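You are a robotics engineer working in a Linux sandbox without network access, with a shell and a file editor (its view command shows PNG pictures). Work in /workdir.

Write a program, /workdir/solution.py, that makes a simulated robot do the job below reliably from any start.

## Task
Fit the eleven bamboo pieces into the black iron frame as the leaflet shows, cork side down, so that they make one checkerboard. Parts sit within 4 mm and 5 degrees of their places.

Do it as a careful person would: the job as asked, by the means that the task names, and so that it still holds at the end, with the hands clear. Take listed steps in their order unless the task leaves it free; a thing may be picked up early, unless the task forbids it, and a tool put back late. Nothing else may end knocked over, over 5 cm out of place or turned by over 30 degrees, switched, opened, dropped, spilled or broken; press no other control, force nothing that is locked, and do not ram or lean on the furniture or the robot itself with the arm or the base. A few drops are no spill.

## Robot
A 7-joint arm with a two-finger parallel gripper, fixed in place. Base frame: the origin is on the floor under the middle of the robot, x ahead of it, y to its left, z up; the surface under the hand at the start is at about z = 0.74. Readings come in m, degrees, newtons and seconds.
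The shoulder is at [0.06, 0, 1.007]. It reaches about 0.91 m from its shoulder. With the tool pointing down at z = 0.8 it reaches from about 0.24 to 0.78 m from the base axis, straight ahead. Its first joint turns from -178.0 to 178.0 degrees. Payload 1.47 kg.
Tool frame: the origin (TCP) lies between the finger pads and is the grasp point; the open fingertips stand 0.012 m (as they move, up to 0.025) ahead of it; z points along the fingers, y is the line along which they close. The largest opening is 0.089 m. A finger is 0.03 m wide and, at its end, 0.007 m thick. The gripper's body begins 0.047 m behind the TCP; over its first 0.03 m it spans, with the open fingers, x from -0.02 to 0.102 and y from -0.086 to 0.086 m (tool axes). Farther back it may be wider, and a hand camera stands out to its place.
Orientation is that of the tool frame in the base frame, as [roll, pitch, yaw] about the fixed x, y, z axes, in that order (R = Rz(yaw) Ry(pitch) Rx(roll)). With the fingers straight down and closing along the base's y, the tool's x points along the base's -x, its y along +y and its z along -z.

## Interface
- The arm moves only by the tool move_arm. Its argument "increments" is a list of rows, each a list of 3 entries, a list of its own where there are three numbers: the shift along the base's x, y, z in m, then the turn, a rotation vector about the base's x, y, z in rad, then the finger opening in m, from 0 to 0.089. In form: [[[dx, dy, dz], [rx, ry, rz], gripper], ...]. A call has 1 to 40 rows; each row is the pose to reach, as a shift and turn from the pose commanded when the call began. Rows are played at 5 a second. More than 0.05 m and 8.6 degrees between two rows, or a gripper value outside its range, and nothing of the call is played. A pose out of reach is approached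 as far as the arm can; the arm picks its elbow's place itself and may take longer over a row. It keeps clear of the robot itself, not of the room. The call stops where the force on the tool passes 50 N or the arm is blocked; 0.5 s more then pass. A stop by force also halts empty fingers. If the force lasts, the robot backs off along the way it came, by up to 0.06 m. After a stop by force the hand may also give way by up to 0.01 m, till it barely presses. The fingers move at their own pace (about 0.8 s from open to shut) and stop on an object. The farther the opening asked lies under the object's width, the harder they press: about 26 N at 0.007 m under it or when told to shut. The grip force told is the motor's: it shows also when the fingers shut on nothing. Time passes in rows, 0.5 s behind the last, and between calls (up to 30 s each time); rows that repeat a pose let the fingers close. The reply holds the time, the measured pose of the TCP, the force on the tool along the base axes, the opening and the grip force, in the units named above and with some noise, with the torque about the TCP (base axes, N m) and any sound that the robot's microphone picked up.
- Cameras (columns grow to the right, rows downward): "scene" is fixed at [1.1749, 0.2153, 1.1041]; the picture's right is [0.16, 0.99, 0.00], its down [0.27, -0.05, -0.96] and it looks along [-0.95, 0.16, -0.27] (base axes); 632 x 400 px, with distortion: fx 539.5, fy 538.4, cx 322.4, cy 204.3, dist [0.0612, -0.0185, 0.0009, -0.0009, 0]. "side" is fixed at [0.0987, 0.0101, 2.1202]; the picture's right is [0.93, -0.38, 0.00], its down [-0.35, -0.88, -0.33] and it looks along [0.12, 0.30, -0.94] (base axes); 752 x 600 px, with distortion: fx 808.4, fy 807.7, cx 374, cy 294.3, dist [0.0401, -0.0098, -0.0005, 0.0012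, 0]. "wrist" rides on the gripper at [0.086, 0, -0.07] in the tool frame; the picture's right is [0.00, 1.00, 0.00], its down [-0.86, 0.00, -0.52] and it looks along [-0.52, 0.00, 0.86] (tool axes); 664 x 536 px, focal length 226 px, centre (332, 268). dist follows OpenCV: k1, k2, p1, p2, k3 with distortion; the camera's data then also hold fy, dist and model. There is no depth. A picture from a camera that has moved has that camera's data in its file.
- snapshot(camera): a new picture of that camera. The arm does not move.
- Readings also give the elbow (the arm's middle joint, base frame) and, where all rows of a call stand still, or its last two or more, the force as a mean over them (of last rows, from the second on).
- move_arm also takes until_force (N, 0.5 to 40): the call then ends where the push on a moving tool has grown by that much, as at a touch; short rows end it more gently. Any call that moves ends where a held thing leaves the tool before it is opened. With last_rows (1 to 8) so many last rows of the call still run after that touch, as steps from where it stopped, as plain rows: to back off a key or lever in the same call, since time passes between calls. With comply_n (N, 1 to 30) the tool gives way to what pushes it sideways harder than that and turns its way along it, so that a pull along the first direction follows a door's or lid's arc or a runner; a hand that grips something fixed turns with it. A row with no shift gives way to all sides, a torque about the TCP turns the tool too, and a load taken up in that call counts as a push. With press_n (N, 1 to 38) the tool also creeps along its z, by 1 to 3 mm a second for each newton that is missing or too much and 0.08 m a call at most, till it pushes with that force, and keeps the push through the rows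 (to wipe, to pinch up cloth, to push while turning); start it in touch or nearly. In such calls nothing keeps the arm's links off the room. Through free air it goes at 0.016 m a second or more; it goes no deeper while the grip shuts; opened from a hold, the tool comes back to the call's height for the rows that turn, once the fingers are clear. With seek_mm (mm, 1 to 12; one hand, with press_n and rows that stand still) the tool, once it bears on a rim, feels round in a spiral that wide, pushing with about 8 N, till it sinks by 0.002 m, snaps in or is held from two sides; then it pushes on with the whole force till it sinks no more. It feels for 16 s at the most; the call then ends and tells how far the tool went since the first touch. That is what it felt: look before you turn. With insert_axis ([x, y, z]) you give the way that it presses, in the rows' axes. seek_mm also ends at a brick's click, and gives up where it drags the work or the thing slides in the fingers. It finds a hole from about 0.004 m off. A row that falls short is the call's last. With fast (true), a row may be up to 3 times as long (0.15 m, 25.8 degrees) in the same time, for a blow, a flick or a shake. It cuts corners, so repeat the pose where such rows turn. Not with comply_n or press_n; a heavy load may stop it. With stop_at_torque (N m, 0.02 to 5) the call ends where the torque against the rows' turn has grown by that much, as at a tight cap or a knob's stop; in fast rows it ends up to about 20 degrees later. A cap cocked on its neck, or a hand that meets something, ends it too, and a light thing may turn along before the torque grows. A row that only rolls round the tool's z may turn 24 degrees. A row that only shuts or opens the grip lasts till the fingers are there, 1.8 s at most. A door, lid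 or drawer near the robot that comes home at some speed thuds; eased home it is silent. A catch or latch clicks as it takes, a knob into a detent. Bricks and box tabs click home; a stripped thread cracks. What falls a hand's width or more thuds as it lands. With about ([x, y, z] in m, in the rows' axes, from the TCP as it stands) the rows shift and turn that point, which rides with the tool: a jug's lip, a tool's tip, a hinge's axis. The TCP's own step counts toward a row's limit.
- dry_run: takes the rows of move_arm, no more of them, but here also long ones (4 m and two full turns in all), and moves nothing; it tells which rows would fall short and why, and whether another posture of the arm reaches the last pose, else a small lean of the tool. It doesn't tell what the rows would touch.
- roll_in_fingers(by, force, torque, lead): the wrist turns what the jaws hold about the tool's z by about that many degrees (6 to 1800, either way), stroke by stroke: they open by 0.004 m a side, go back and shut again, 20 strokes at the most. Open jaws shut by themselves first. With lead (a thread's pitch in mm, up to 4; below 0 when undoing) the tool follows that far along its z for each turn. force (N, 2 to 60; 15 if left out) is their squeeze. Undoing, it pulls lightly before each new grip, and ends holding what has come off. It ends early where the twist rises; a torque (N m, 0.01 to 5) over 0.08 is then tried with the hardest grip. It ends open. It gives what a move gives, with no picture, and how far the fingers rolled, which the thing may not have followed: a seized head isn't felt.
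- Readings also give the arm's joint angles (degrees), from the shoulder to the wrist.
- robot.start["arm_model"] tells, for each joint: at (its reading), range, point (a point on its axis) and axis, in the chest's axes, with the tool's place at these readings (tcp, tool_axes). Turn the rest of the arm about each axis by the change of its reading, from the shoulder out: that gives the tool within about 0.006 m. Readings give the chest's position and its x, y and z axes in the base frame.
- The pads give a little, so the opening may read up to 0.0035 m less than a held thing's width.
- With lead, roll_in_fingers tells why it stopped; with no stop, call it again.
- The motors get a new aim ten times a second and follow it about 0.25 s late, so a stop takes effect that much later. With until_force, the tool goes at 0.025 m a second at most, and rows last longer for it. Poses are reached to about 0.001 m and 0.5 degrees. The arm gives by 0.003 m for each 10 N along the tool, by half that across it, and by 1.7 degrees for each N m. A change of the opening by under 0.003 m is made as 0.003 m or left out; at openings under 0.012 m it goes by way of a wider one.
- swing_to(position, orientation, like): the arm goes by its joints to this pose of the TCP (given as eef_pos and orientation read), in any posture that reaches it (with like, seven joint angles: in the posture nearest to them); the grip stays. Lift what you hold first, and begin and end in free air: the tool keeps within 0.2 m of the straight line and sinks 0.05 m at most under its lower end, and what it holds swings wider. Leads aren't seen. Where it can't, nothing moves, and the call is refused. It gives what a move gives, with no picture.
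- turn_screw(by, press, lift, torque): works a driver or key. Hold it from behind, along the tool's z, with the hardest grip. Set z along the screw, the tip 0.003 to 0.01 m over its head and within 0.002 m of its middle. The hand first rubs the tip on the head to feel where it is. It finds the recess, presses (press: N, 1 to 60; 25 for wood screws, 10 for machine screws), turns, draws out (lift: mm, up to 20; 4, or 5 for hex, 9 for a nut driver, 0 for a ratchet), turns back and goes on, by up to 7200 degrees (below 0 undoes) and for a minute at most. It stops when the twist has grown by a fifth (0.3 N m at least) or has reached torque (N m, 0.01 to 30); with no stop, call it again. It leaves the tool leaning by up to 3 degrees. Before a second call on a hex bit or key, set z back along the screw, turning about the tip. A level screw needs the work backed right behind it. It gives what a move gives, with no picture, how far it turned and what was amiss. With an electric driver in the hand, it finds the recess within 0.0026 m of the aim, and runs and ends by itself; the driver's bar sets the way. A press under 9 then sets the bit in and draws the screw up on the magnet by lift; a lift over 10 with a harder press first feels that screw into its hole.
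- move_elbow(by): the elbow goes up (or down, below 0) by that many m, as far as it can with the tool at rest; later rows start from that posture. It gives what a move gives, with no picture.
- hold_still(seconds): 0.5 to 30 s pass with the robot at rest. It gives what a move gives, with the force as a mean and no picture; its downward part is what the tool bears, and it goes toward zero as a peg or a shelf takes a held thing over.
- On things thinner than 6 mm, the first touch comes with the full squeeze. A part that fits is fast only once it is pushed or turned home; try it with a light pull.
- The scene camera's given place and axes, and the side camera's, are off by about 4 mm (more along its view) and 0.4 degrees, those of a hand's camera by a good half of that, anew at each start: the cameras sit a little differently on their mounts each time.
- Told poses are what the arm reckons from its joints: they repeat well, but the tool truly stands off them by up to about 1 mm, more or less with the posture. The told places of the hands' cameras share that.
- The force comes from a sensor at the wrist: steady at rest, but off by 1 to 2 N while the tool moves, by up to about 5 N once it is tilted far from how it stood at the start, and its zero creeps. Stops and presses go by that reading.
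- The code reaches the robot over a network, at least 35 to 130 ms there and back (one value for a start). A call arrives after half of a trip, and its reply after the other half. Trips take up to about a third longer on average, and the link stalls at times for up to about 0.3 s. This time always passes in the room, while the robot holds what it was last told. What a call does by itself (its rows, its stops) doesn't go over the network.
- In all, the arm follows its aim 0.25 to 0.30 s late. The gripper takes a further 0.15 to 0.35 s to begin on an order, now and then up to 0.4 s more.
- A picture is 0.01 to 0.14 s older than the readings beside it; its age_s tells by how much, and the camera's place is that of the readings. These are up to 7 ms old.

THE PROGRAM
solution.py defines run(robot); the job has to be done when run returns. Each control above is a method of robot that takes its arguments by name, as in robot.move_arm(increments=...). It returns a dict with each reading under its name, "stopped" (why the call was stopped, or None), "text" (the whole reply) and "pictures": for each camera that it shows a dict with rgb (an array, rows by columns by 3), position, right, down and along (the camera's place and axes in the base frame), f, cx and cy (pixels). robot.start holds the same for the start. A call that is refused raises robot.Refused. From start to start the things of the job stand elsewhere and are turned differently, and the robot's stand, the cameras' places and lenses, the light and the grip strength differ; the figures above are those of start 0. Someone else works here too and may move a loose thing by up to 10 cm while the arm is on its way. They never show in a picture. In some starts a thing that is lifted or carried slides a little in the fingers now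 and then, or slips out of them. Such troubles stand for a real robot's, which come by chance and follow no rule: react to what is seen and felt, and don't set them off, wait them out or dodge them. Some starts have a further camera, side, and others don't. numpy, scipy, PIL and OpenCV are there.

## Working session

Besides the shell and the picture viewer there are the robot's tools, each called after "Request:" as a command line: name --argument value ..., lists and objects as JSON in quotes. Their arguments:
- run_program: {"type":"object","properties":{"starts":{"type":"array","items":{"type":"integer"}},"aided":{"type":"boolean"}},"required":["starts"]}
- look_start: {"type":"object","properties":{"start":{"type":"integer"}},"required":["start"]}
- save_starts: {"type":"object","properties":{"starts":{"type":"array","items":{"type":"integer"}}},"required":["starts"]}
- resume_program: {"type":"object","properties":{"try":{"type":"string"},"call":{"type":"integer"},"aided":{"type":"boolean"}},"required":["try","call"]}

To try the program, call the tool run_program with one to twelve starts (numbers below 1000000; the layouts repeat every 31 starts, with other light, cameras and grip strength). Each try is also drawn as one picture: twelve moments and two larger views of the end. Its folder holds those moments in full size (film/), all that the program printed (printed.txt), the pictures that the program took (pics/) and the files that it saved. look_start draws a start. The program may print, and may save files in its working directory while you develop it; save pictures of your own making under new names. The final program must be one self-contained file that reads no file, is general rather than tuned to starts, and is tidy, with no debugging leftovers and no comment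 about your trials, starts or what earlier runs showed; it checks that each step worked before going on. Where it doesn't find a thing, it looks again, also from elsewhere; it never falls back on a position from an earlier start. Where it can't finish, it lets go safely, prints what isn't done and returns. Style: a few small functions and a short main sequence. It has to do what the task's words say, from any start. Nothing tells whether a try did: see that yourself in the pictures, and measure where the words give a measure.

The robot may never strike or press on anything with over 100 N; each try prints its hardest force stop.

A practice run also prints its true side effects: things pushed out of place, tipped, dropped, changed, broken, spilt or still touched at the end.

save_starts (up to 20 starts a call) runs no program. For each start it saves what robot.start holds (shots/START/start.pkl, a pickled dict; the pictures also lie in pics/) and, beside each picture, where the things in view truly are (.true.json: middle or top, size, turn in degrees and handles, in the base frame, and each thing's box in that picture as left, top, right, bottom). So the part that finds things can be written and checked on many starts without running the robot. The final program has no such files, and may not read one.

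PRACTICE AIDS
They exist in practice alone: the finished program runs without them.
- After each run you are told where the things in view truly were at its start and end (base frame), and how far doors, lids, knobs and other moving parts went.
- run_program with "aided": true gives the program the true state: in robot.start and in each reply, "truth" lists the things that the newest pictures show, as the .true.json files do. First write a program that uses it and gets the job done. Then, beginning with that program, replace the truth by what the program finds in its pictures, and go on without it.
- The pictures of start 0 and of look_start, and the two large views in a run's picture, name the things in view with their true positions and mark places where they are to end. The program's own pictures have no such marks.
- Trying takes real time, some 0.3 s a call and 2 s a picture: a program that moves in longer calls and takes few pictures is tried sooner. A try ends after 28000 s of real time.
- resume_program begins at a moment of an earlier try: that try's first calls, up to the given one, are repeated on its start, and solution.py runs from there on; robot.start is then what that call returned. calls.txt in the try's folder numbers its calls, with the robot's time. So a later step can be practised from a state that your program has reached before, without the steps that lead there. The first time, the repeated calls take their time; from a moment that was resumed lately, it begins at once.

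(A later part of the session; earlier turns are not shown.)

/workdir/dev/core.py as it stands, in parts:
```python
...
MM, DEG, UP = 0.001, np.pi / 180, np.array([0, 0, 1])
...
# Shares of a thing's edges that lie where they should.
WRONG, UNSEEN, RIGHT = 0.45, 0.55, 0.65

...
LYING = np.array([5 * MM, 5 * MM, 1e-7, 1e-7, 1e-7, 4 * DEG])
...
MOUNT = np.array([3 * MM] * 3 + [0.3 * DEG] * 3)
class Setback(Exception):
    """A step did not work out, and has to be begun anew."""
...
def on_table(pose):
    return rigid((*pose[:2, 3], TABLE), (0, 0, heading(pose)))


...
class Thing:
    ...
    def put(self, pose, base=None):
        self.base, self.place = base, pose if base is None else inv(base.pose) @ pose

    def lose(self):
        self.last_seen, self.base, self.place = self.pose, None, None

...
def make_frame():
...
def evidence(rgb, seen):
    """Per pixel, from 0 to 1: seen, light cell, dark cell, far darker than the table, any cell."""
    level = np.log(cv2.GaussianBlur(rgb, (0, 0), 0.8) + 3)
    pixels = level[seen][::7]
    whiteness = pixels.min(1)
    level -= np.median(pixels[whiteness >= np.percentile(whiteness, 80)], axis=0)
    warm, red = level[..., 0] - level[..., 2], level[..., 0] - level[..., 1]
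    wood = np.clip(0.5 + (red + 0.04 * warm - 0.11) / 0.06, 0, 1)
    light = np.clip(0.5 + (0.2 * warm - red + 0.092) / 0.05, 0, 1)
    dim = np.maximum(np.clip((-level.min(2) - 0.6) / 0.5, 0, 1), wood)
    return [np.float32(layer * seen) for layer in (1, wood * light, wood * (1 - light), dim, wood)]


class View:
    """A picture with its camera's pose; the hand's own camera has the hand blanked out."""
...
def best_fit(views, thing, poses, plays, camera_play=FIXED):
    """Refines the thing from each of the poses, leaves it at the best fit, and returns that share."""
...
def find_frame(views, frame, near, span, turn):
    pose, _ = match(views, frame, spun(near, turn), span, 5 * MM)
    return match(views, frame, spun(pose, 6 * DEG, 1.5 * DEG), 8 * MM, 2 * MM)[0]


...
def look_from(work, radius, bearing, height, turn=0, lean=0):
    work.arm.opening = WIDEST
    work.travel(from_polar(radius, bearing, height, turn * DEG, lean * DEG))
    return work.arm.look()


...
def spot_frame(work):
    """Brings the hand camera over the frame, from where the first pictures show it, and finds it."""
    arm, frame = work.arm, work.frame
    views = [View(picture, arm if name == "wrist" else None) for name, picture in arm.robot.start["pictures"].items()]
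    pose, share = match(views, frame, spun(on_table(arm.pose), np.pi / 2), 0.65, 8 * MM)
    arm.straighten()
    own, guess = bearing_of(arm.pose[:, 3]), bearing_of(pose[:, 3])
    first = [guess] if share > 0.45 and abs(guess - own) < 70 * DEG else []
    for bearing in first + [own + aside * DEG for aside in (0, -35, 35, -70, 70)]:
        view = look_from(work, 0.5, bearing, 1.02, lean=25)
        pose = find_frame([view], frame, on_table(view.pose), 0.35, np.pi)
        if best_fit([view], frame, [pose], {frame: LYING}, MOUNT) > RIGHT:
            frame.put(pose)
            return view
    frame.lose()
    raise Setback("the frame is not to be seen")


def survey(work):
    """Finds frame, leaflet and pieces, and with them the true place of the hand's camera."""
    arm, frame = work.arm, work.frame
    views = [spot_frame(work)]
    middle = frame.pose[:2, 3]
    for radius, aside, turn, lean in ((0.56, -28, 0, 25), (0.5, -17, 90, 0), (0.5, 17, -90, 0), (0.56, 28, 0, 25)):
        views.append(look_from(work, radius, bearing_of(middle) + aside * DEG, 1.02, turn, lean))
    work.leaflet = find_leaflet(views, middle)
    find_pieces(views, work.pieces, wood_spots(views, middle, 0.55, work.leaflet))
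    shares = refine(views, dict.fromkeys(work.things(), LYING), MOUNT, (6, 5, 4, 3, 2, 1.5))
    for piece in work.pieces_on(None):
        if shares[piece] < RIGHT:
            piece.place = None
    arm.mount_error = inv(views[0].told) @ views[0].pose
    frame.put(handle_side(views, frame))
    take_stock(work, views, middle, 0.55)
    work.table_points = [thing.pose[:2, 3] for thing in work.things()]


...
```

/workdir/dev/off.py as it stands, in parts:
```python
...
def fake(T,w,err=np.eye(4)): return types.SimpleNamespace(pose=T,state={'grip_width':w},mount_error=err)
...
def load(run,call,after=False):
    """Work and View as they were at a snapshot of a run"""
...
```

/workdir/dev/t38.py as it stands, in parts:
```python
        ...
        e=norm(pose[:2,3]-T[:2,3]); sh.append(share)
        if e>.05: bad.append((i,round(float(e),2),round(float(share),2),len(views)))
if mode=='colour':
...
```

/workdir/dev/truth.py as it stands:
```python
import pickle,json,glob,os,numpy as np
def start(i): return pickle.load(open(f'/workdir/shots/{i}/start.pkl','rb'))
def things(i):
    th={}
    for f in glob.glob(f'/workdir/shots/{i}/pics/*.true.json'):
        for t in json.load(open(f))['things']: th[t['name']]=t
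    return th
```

```bash
cd /workdir/dev; python - <<'EOF'
s = open("core.py").read()
a='''    dim = np.maximum(np.clip((-level.min(2) - 0.6) / 0.5, 0, 1), wood)
    return [np.float32(layer * seen) for layer in (1, wood * light, wood * (1 - light), dim, wood)]
'''
b='''    black = np.clip((-level.min(2) - 0.6) / 0.5, 0, 1) * np.clip((warm + 0.55) / 0.2, 0, 1)
    return [np.float32(layer * seen) for layer in (1, wood * light, wood * (1 - light), np.maximum(black, wood), wood)]
'''
assert a in s; s=s.replace(a,b)
s=s.replace("seen, light cell, dark cell, far darker than the table, any cell.","seen, light cell, dark cell, iron or a cell on it, any cell.")
open("core.py","w").write(s)
EOF
sed -i 's/bad.append((i,round(float(e),2)/bad.append((i,np.round(pose[:2,3],2).tolist(),round(float(e),2)/' t38.py; python t38.py guess
```

```text
75 bad [(17, [1.05, -0.16], 0.95, 0.79, 3), (23, [1.03, -0.11], 0.91, 0.78, 3), (24, [1.09, -0.18], 0.92, 0.8, 3), (156, [-0.05, 0.13], 0.61, 0.7, 3), (202, [0.75, -0.28], 0.86, 0.67, 3), (221, [-0.05, -0.15], 0.81, 0.83, 3), (223, [1.03, -0.11], 0.9, 0.83, 3), (225, [1.05, -0.16], 0.92, 0.81, 3), (226, [1.07, -0.07], 0.86, 0.83, 3), (229, [1.04, -0.15], 0.91, 0.8, 3), (230, [0.89, -0.3], 0.85, 0.68, 3), (233, [0.07, 0.14], 0.41, 0.73, 3)] shares [0.67 0.74 0.8  0.86]
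```

```bash
cd /workdir/dev; python - <<'EOF'
s = open("core.py").read()
a=s.index('    for bearing in first + [own'); b=s.index('def survey(')
s=s[:a]+'''    sightings = []
    for bearing in first + [own + aside * DEG for aside in (0, -35, 35, -70, 70)]:
        view = look_from(work, 0.5, bearing, 1.02, lean=25)
        pose = find_frame([view], frame, on_table(view.pose), 0.35, np.pi)
        sightings.append((best_fit([view], frame, [pose], {frame: LYING}, MOUNT), pose, view))
        if sightings[-1][0] > CERTAIN:
            break
    share, pose, view = max(sightings, key=lambda sighting: sighting[0])
    if share < RIGHT:
        frame.lose()
        raise Setback("the frame is not to be seen")
    frame.put(pose)
    return view


'''+s[b:]
s=s.replace("WRONG, UNSEEN, RIGHT = 0.45, 0.55, 0.65","WRONG, UNSEEN, RIGHT, CERTAIN = 0.45, 0.55, 0.65, 0.85")
open("core.py","w").write(s)
EOF
for d in ../runs/01[3-9]* ../runs/02[5-7]*; do grep -m3 "fit frame\|^survey" $d/log.txt | awk -v d=$(basename $d) '/^survey/{exit} {printf "%s ", $4} END{printf "| "}'; done; echo
cat > t39.py <<'EOF'
from off import *
import glob
run='027_start156'
for c in (8,10,12,14,16):
    w,v=load(run,c); v=View(dict(rgb=v.rgb,f=v.focal,cx=v.centre[0]+.5,cy=v.centre[1]+.5,**dict(zip(("right","down","along","position"),v.told[:3].T))),fake(w.arm.pose,.089))
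    f=make_frame(); pose=find_frame([v],f,on_table(v.pose),.35,np.pi); print(c,np.round(pose[:2,3],2),round(best_fit([v],f,[pose],{f:LYING},MOUNT),2))
EOF
python t39.py
```

```text
0.95 | 0.98 | 0.97 | 0.97 | 0.98 | 0.97 | 0.98 | 0.98 | 0.98 | 0.97 | 0.98 | 0.98 | 0.98 | 0.98 | 0.98 | 0.98 | 0.98 | 0.98 | 0.98 | 0.98 | 0.97 | 0.98 | 0.29 0.96 | 0.98 | 0.98 | 0.98 | 0.25 0.97 | 0.98 | 0.27 0.97 | 0.97 | 0.98 | 0.98 | 0.98 | 0.98 | 0.96 | 0.50 0.97 | 0.97 | 0.98 | 0.98 | 0.98 | 0.97 | 0.98 | 0.97 | 0.81 | 0.98 | 0.98 | 0.98 | 
8 [0.15 0.15] 0.55
10 [ 0.54 -0.  ] 0.87
12 [ 0.54 -0.  ] 0.92
14 [0.49 0.27] 0.75
16 [0.12 0.35] 0.52
```

```bash
cd /workdir; ls; ls dev; cat dev/mk.sh; cp dev/core.py dev/core_v11.py; wc dev/core.py
```

```text
__pycache__
dev
pics
runs
shots
solution.py
start0
bar_prof.pkl
bar_rows.pkl
col.py
cols.npy
core.py
core_v1.py
core_v10.py
core_v2.py
core_v3.py
core_v4.py
core_v5.py
core_v5a.py
core_v6.py
core_v7.py
core_v8.py
core_v9.py
ed1.py
ed10.py
ed11.py
ed12.py
ed13.py
ed14.py
ed2.py
ed3.py
ed4.py
ed5.py
ed6.py
ed7.py
ed8.py
ed9.py
facts.py
g.png
grid.py
l.png
leaf.py
lg.py
m1.png
m2.png
mk.sh
mont.py
moved.py
off.py
pix.npy
plot.py
probe.py
res.sh
res_tmp.py
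resume.py
sh.py
stats.py
stress.py
stress2.py
stress3.py
stress4.py
summ.py
t1.py
t10.py
t11.py
t12.py
t13.py
t14.py
t15.py
t16.py
t17.py
t18.py
t19.py
t2.py
t20.py
t21.py
t22.py
t23.py
t24.py
t25.py
t26.py
t27.py
t28.py
t29.py
t3.py
t30.py
t31.py
t32.py
t33.py
t34.pkl
t34.py
t35.py
t36.pkl
t36.py
t37.py
t38.py
t39.py
t4.py
t5.py
t6.py
t7.py
t8.py
t9.py
tail.txt
tilt.py
trailer.py
truth.py
vis.py
x1.py
#!/bin/sh
cd /workdir/dev; cat core.py "$@" > ../solution.py; python -m py_compile ../solution.py && echo built
 1354  8480 65039 dev/core.py
```

```bash
cd /workdir/dev; sed -n 1,420p core.py
```

```text
"""Fits the eleven bamboo pieces into the iron frame, in the leaflet's order.

Things are found by matching their shapes to the pictures, and measured by laying their
outlines on the pictures' edges. Poses are 4 x 4 matrices in the base frame, in m and rad.
"""
from collections import namedtuple
from contextlib import suppress
from copy import copy
from dataclasses import dataclass, field
from itertools import product

import cv2
import numpy as np
from numpy.linalg import inv, norm
from scipy import fft
from scipy.spatial.transform import Rotation

MM, DEG, UP = 0.001, np.pi / 180, np.array([0, 0, 1])

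# The leaflet's board, with the handle at the top and a dark cell at the top left.
LAYOUT = ("12233444",
          "11223454",
          "61723355",
          "66788A5B",
          "77788ABB",
          "9999AABB")
TABLE = 0.74
PITCH, HEIGHT, INSET, BEVEL, CORK = 21 * MM, 20 * MM, 0.25 * MM, 1.2 * MM, 2 * MM
FEET, FLOOR, RIM, CORNER = 3.2 * MM, 8 * MM, 15.2 * MM, 6 * MM
POCKET, OUTSIDE = np.array([84.6, 63.6]) * MM, np.array([95.4, 74.4]) * MM
LEAFLET_CELL, LEAFLET_SLOPE, LEAFLET_HALF_WIDTH, LEAFLET_TOP = 33 * MM, 60 * DEG, 0.21, 0.265

SHOULDER = np.array([0.06, 0.0, 1.007])
UPPER_ARM, FOREARM, FOREARM_KINK, WRIST_OFFSET, HAND_LENGTH = 0.2977, 0.3512, 12.75 * DEG, 0.076, 0.247
PAD, WIDEST, REACH, TALLEST = 0.03, 0.089, 0.95, 0.075
FINGER_PROFILE = (0, 8 * MM), (7 * MM, 14 * MM), (20 * MM, 14 * MM)
HOVER, CARRY, ENGAGED, RELEASE = 0.045, 0.042, 0.0135, 0.008
HAND_CORNERS = np.array([(x, side * y, z) for side in (-1, 1) for x, y, z in (
    (0.104, 0.03, -0.045), (0.11, 0.03, -0.1), (0.025, 0.086, -0.045), (-0.025, 0.086, -0.045),
    (-0.04, 0.06, -0.075), (0.05, 0.05, -0.3), (-0.05, 0.05, -0.3))])

# So many steps may pass without one more piece being seated.
PATIENCE = 36

# Tones of blocks; they also number the layers of a picture's evidence.
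SEEN, LIGHT, DARK, IRON, WOOD = range(5)

# Shares of a thing's edges that lie where they should.
WRONG, UNSEEN, RIGHT, CERTAIN = 0.45, 0.55, 0.65, 0.85

# How far (along its own x, y, z, and about them) a measurement may expect a thing to be off.
FIXED = np.full(6, 1e-7)
LYING = np.array([5 * MM, 5 * MM, 1e-7, 1e-7, 1e-7, 4 * DEG])
NEARBY = np.array([5 * MM, 5 * MM, 0.7 * MM, 0.1 * DEG, 0.1 * DEG, 4 * DEG])
SEATED = np.array([0.5 * MM, 0.5 * MM, 1e-7, 1e-7, 1e-7, 0.7 * DEG])
SETTLING = np.array([2 * MM] * 3 + [2 * DEG] * 3)
FREE = np.array([5 * MM] * 3 + [6 * DEG] * 3)
MOUNT = np.array([3 * MM] * 3 + [0.3 * DEG] * 3)


class Setback(Exception):
    """A step did not work out, and has to be begun anew."""


# ---------------------------------------------------------------- geometry

def rigid(shift=(0, 0, 0), turn=(0, 0, 0)):
    pose = np.eye(4)
    pose[:3, :3], pose[:3, 3] = Rotation.from_rotvec(turn).as_matrix(), shift
    return pose


def apply(pose, points):
    return points @ pose[:3, :3].T + pose[:3, 3]


def raised(pose, by):
    return rigid((0, 0, by)) @ pose


def difference(start, end):
    """Shift and turn, in the base's axes, that lead from one pose to the other."""
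    turn = Rotation.from_matrix(end[:3, :3] @ start[:3, :3].T).as_rotvec()
    return np.r_[end[:3, 3] - start[:3, 3], turn]


def nudged(pose, change):
    moved = rigid(turn=change[3:]) @ pose
    moved[:3, 3] = pose[:3, 3] + change[:3]
    return moved


def heading(pose):
    return np.arctan2(pose[1, 0], pose[0, 0])


def turned(axis, angle):
    return rigid(turn=np.multiply(axis, angle))


def on_table(pose):
    return rigid((*pose[:2, 3], TABLE), (0, 0, heading(pose)))


def close(pose, other, distance, angle):
    change = difference(pose, other)
    return norm(change[:3]) < distance and norm(change[3:]) < angle


def bearing_of(point):
    """The direction in which a point lies from the arm's first axis."""
    return np.arctan2(point[1] - SHOULDER[1], point[0] - SHOULDER[0])


def wrap(angle):
    return (angle + np.pi) % (2 * np.pi) - np.pi


def box(low, high):
    return np.array(list(product(*zip(low, high))))


# The turns that lay a piece on its cork, on each of its sides, and on its top.
UPRIGHT, *FALLEN = (turned(axis, np.pi / 2) for axis in (
    (0, 0, 0), (1, 0, 0), (-1, 0, 0), (0, 1, 0), (0, -1, 0), (2, 0, 0)))


def resting_face(pose):
    return max([UPRIGHT, *FALLEN], key=lambda face: face[2, :3] @ pose[2, :3])


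# ---------------------------------------------------------------- the things

@dataclass(eq=False)
class Thing:
    """Convex blocks to look for, boxes to keep clear of, and a place on a base that may move."""
    name: str
    blocks: list
    boxes: np.ndarray
    underside: list = field(default_factory=list)
    slot: np.ndarray = None
    reversible: bool = False
    base: object = None
    place: np.ndarray = None
    last_seen: np.ndarray = None

    @property
    def pose(self):
        return self.place if self.base is None else self.base.pose @ self.place

    def put(self, pose, base=None):
        self.base, self.place = base, pose if base is None else inv(base.pose) @ pose

    def lose(self):
        self.last_seen, self.base, self.place = self.pose, None, None

    def corners(self, pose):
        return apply(pose, np.vstack([box(*ends) for ends in self.boxes]))

    def visible_blocks(self, pose):
        return self.blocks + (self.underside if pose[2, 2] < 0.6 else [])

    def stood(self, turn, spot, level=TABLE):
        """The pose in which the thing, turned so, stands on a spot."""
        corners = self.corners(turn)
        return rigid((*spot - corners[:, :2].mean(0), level - corners[:, 2].min())) @ turn

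    def flattened(self, pose):
        """The pose nearest to this one in which the thing lies flat on the table."""
        face = resting_face(pose)
        return self.stood(turned(UP, heading(pose @ inv(face))) @ face, self.corners(pose)[:, :2].mean(0))

    def distance(self, points):
        """How far each of the points is outside the thing."""
        local = apply(inv(self.pose), points)[..., None, :]
        return np.maximum(self.boxes[:, 0] - local, local - self.boxes[:, 1]).max(-1).min(-1)


def make_piece(mark):
    cells = [(x, -y) for y, row in enumerate(LAYOUT) for x, cell in enumerate(row) if cell == mark]
    middle = (np.min(cells, 0) + np.max(cells, 0)) / 2
    blocks, corks, boxes = [], [], []
    for x, y in cells:
        bare = np.array([[(x + side, y) not in cells, (x, y + side) not in cells] for side in (-1, 1)])
        inward = bare * [[1], [-1]]
        sides = ((x, y) - middle + [[-0.5], [0.5]]) * PITCH + inward * INSET
        top = box(*np.c_[sides + inward * BEVEL, (0, HEIGHT)])[1::2]
        blocks.append((np.vstack([box(*np.c_[sides, (CORK, HEIGHT - BEVEL)]), top]), LIGHT if (x + y) % 2 else DARK))
        corks.append((box(*np.c_[sides, (0, CORK)]), DARK))
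        boxes.append(np.c_[sides, (0, HEIGHT)])
    slot = rigid((*(middle - (3.5, -2.5)) * PITCH, FLOOR))
    reversible = sum(2 * middle) % 2 == 0 and all(tuple(2 * middle - cell) in cells for cell in cells)
    return Thing(f"piece {int(mark, 16)}", blocks, np.array(boxes), corks, slot, reversible)


def make_frame():
    arc = np.array([(quarter * 90 + step * 30) * DEG for quarter in range(4) for step in range(4)])
    centres = np.repeat([[1, 1], [-1, 1], [-1, -1], [1, -1]], 4, axis=0) * (OUTSIDE - CORNER)
    ring = centres + CORNER * np.c_[np.cos(arc), np.sin(arc)]
    slab = np.array([(x, y, z) for x, y in ring for z in (FEET, RIM)])
    bends = [box((x - 4, y - 4, 8), (x + 4, y + 4, 16)) * MM
             for x, y in ((-27, 76), (-22, 103), (-13, 110), (13, 110), (22, 103), (27, 76))]
    handle = [np.vstack(ends) for ends in zip(bends, bends[1:])]
    (x, y), (u, v) = OUTSIDE, POCKET
    boxes = [[(-x, -y, 0), (x, y, FLOOR)], [(-0.032, y, 0), (0.032, 0.116, RIM + 2 * MM)],
             [(-x, -y, 0), (-u, y, RIM)], [(u, -y, 0), (x, y, RIM)],
             [(-x, -y, 0), (x, -v, RIM)], [(-x, v, 0), (x, y, RIM)]]
    return Thing("frame", [(corners, IRON) for corners in [slab] + handle], np.array(boxes))


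def leaflet_distance(leaflet, points, half_width=LEAFLET_HALF_WIDTH):
    """How far the points are from the leaflet, whose pose is that of the middle of its foot."""
    if leaflet is None:
        return np.ones(len(points))
    x, y, z = apply(inv(leaflet), points).T
    front = z * np.cos(LEAFLET_SLOPE) - y * np.sin(LEAFLET_SLOPE)
    return np.max([front, abs(x) - half_width, z - LEAFLET_TOP], axis=0)


def fingertip(opening):
    """How far the fingertips stand ahead of the TCP."""
    return np.interp(opening, (0, 0.02, 0.041, 0.062, 0.089), (0.0243, 0.0251, 0.0239, 0.0206, 0.012))


def finger_blocks(opening):
    tip, half = fingertip(opening), opening / 2
    pad = box((-0.016, half - MM, tip - 0.03), (0.016, half + 0.009, tip + MM))
    knuckle = box((-0.018, half - MM, tip - 0.06), (0.018, half + 0.019, tip - 0.033))
    root = box((-0.02, 0.7 * half + 0.005, -0.06), (0.016, 0.4 * half + 0.052, -0.045))
    return [np.vstack(ends) * (1, side, 1) for ends in ((pad, knuckle), (knuckle, root)) for side in (-1, 1)]


# ---------------------------------------------------------------- pictures

def fill(image, points, value):
    cv2.fillConvexPoly(image, cv2.convexHull(np.round(points * 16).astype(np.int32)), value, shift=4)


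def peek(image, points):
    columns, rows = np.round(points).astype(int).T
    return image[rows.clip(0, image.shape[0] - 1), columns.clip(0, image.shape[1] - 1)]


def evidence(rgb, seen):
    """Per pixel, from 0 to 1: seen, light cell, dark cell, iron or a cell on it, any cell."""
    level = np.log(cv2.GaussianBlur(rgb, (0, 0), 0.8) + 3)
    pixels = level[seen][::7]
    whiteness = pixels.min(1)
    level -= np.median(pixels[whiteness >= np.percentile(whiteness, 80)], axis=0)
    warm, red = level[..., 0] - level[..., 2], level[..., 0] - level[..., 1]
    wood = np.clip(0.5 + (red + 0.04 * warm - 0.11) / 0.06, 0, 1)
    light = np.clip(0.5 + (0.2 * warm - red + 0.092) / 0.05, 0, 1)
    black = np.clip((-level.min(2) - 0.6) / 0.5, 0, 1) * np.clip((warm + 0.55) / 0.2, 0, 1)
    return [np.float32(layer * seen) for layer in (1, wood * light, wood * (1 - light), np.maximum(black, wood), wood)]


class View:
    """A picture with its camera's pose; the hand's own camera has the hand blanked out."""

    def __init__(self, picture, arm=None):
        self.rgb = np.float32(picture["rgb"])
        self.focal, self.centre = picture["f"], np.array([picture["cx"], picture["cy"]]) - 0.5
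        self.told = self.pose = np.eye(4)
        self.told[:3] = np.column_stack([picture[key] for key in ("right", "down", "along", "position")])
        seen = np.ones(self.rgb.shape[:2], np.uint8)
        if arm:
            self.pose = self.told @ arm.mount_error
            for block in finger_blocks(arm.state["grip_width"]):
                fill(seen, self.project(apply(arm.pose, block)), 0)
            seen[int(self.project(apply(arm.pose, np.array([0.021, 0, -0.045])))[1]):] = 0
        self.layers = evidence(self.rgb, seen > 0)

    def project(self, points):
        local = (points - self.pose[:3, 3]) @ self.pose[:3, :3]
        pixels = self.centre + self.focal * local[..., :2] / np.maximum(local[..., 2:], 1e-4)
        return pixels.clip(-9999, 9999)

    def without(self, things):
        """A copy of the view in which the cells that the things account for are faded out."""
        tones = np.zeros(self.rgb.shape[:2], np.uint8)
        for _, corners, tone in stack(self, things):
            fill(tones, self.project(corners), tone)
        known = sum(cv2.dilate(np.float32(tones == tone), None) * self.layers[tone] for tone in (LIGHT, DARK))
        bare = copy(self)
        bare.layers = [layer * (1 - 0.88 * known) for layer in self.layers]
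        return bare

    def shows(self, point):
        return self.from_above(point, 3, 0.01)[SEEN].mean()

    def from_above(self, middle, half, grain):
        """The layers of evidence, laid on a level grid round a point."""
        ticks = np.arange(-half, half + 1) * grain
        points = np.dstack(np.meshgrid(ticks, ticks, [0])) + middle
        pixels = np.float32(self.project(points))
        return [cv2.remap(layer, pixels, None, cv2.INTER_LINEAR) for layer in self.layers]


def overlap(layer, masks):
    """The layer's sum under each mask, for every shift that keeps the mask inside it."""
    size, shifts = (fft.next_fast_len(len(layer)),) * 2, len(layer) - masks.shape[1] + 1
    spectrum = fft.rfft2(layer, size) * fft.rfft2(np.float32(masks), size).conj()
    return fft.irfft2(spectrum, size)[:, :shifts, :shifts]


def stamps(thing, poses, eye, middle, grain, border):
    """For each pose, the thing's tones as they look from the eye, cast on the level of middle."""
    shapes, shades = zip(*thing.visible_blocks(poses[0]))
    blocks = [np.array([apply(pose, corners) for pose in poses]) for corners in shapes]
    cast = [(eye - middle + (block - eye) * (middle[2] - eye[2]) / (block[..., 2:] - eye[2]))[..., :2] / grain
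            for block in blocks]
    cast = [points - 0.35 * np.sign(points - points.mean(1, keepdims=True)) for points in cast]
    half = int(min(max(abs(points).max() for points in cast), 0.25 / grain)) + border + 1
    tones = np.zeros((len(poses), 2 * half + 1, 2 * half + 1), np.uint8)
    far_to_near = np.argsort([-norm(block.mean(1) - eye, axis=1) for block in blocks], axis=0).T
    for n, order in enumerate(far_to_near):
        for k in order:
            fill(tones[n], cast[k][n] + half, shades[k])
    return tones


def match(views, thing, poses, span, grain):
    """The best of the poses, shifted by up to span, and how well it explains the pictures (0 to 1)."""
    middle = poses[0][:3, 3] + (0, 0, 0.012)
    margin, border = int(span / grain), round(0.008 / grain)
    own_tones, any_tone, weight = ((LIGHT, DARK), WOOD, 1) if thing.underside else ((IRON,), IRON, 3)
    hits = np.zeros((len(poses), 2 * margin + 1, 2 * margin + 1), np.float32)
    area = hits + (PITCH / grain) ** 2 / 2
    for view in views:
        tones = stamps(thing, poses, view.pose[:3, 3], middle, grain, border)
        layers = view.from_above(middle, tones.shape[1] // 2 + margin, grain)
        around = np.array([cv2.dilate(stamp, None, iterations=border) > 0 for stamp in tones]) & (tones == 0)
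        hits += sum(overlap(layers[tone], tones == tone) for tone in own_tones)
        area += overlap(layers[SEEN], tones > 0) + weight * overlap(layers[any_tone], around)
    share = hits / area
    n, row, column = np.unravel_index(share.argmax(), share.shape)
    return rigid(((column - margin) * grain, (row - margin) * grain, 0)) @ poses[n], share.max()


def spun(pose, by=np.pi, step=7.5 * DEG):
    """The pose turned about the vertical in steps, up to an angle either way."""
    return [nudged(pose, (0, 0, 0, 0, 0, angle)) for angle in np.arange(-by, by + 1e-6, step)]


def stack(view, things):
    """The things' blocks before the camera, in the order in which they cover one another."""
    ranked, to_camera = [], inv(view.pose)
    for n, thing in enumerate(things):
        pose, storey = thing.pose, -1
        blocks = [(apply(pose, corners), tone) for corners, tone in thing.visible_blocks(pose)]
        distances = [norm(corners.mean(0) - view.pose[:3, 3]) for corners, _ in blocks]
        for k in np.argsort(distances)[::-1]:
            corners, tone = blocks[k]
            storey = max(storey, round((corners[:, 2].mean() - TABLE) / HEIGHT - 0.7))
            if apply(to_camera, corners)[:, 2].min() > 0.01:
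                ranked.append(((tone != IRON, storey, -distances[k]), (n, corners, tone)))
    return [block for _, block in sorted(ranked, key=lambda entry: entry[0])]


def outline(view, things):
    """Points on the visible edges between tones, with their outward normals, things and tones."""
    blocks = stack(view, things)
    ranks = np.zeros(view.rgb.shape[:2], np.uint8)
    rows = [np.zeros((0, 8))]
    for rank, (owner, corners, tone) in enumerate(blocks, 1):
        pixels = view.project(corners)
        fill(ranks, pixels, rank)
        hull = cv2.convexHull(np.float32(pixels), returnPoints=False)[:, 0]
        for a, b in zip(hull, np.roll(hull, -1)):
            length = norm(pixels[b] - pixels[a])
            if length > 9 and (tone != IRON or len(corners) > 16):
                shares = np.linspace(3 / length, 1 - 3 / length, min(int(length / 5), 60) + 2)[1:-1, None]
                normal = (pixels[b] - pixels[a])[::-1] * (1, -1) / length
                points = corners[a] + shares * (corners[b] - corners[a])
                rows.append(np.c_[points, np.tile((*normal, rank, owner, tone), (len(points), 1))])
    rows = np.vstack(rows)
    points, normals, (rank, owner, tone) = rows[:, :3], rows[:, 3:5], rows[:, 5:].astype(int).T
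    ranks[view.layers[SEEN] == 0] = ranks[:3] = ranks[:, :3] = ranks[:, -3:] = 255
    inside, outside, beyond = (peek(ranks, view.project(points) + step * normals) for step in (-2.5, 2, 4))
    owners, tones = np.array([(-1, 0)] + [block[::2] for block in blocks] + [(-1, 0)] * 255).T
    low = points[:, 2] - np.array([thing.corners(thing.pose)[:, 2].min() for thing in things])[owner] < 8 * MM
    keep = (inside == rank) & (outside < rank) & (outside == beyond) & (tones[outside] != tone)
    keep &= ~low | (tone == IRON)
    inner, seam = owners[outside] == owner, np.isin(tones[outside], (LIGHT, DARK))
    trust = np.select([inner, low | seam, tone == IRON], [1.5, 0.08, 1], 0.4)
    chequered = inner & np.array([thing.pose[2, 2] > 0.6 for thing in things])[owner]
    return [values[keep] for values in (points, normals, owner, tone, chequered, trust)]


def edge_offsets(view, pixels, normals, reach):
    """How far along each normal the nearest clear step in colour lies, and how clear it is."""
    across = np.arange(-reach - 2.5, reach + 2.6, 0.5)
    lines = pixels[:, None] + across[:, None] * normals[:, None]
    along = (normals[:, ::-1] * (1, -1))[:, None]
    colour = np.mean([cv2.remap(view.rgb, np.float32(lines + step * along), None, cv2.INTER_LINEAR)
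                      for step in range(-2, 3)], axis=0)

    def slope(values):
        return values[:, 4:] - values[:, :-4] + 2 * (values[:, 3:-1] - values[:, 1:-3])
    steep = norm(slope(colour ** 2.1), axis=2)
    before, here, after = steep[:, :-2], steep[:, 1:-1], steep[:, 2:]
    contrast = norm(slope(colour) / (colour[:, 2:-2] + 10), axis=2)[:, 1:-1]
    merit = contrast * (here >= before) * (here > after) / (1 + (across[3:-3] / reach) ** 2)
    offsets = across[3:-3] + 0.25 * (before - after) / np.minimum(before - 2 * here + after, -1e-6)
    best = np.arange(len(pixels)), merit.argmax(1)
    return np.where(merit[best] > 0, offsets[best], reach), np.minimum(merit[best], 1)


def edge_equations(view, things, reach):
    """Offsets of the edges from the outlines, and how they change as things and camera move."""
    points, normals, owner, tone, chequered, trust = outline(view, things)
    if not len(points):
        return None
    pixels = view.project(points)
    offsets, clear = edge_offsets(view, pixels, normals, reach)
    pull = np.stack([((view.project(points + step) - pixels) * normals).sum(1) for step in np.eye(3) * 1e-5], 1) * 1e5
    rates = np.zeros((len(points), len(things) + 1, 6))
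    for n, mover in enumerate(things + [view]):
        sense = np.array([-1 if mover is view else mover in (thing, thing.base) for thing in things])[owner, None]
        axes, origin = mover.pose[:3, :3], mover.pose[:3, 3]
```

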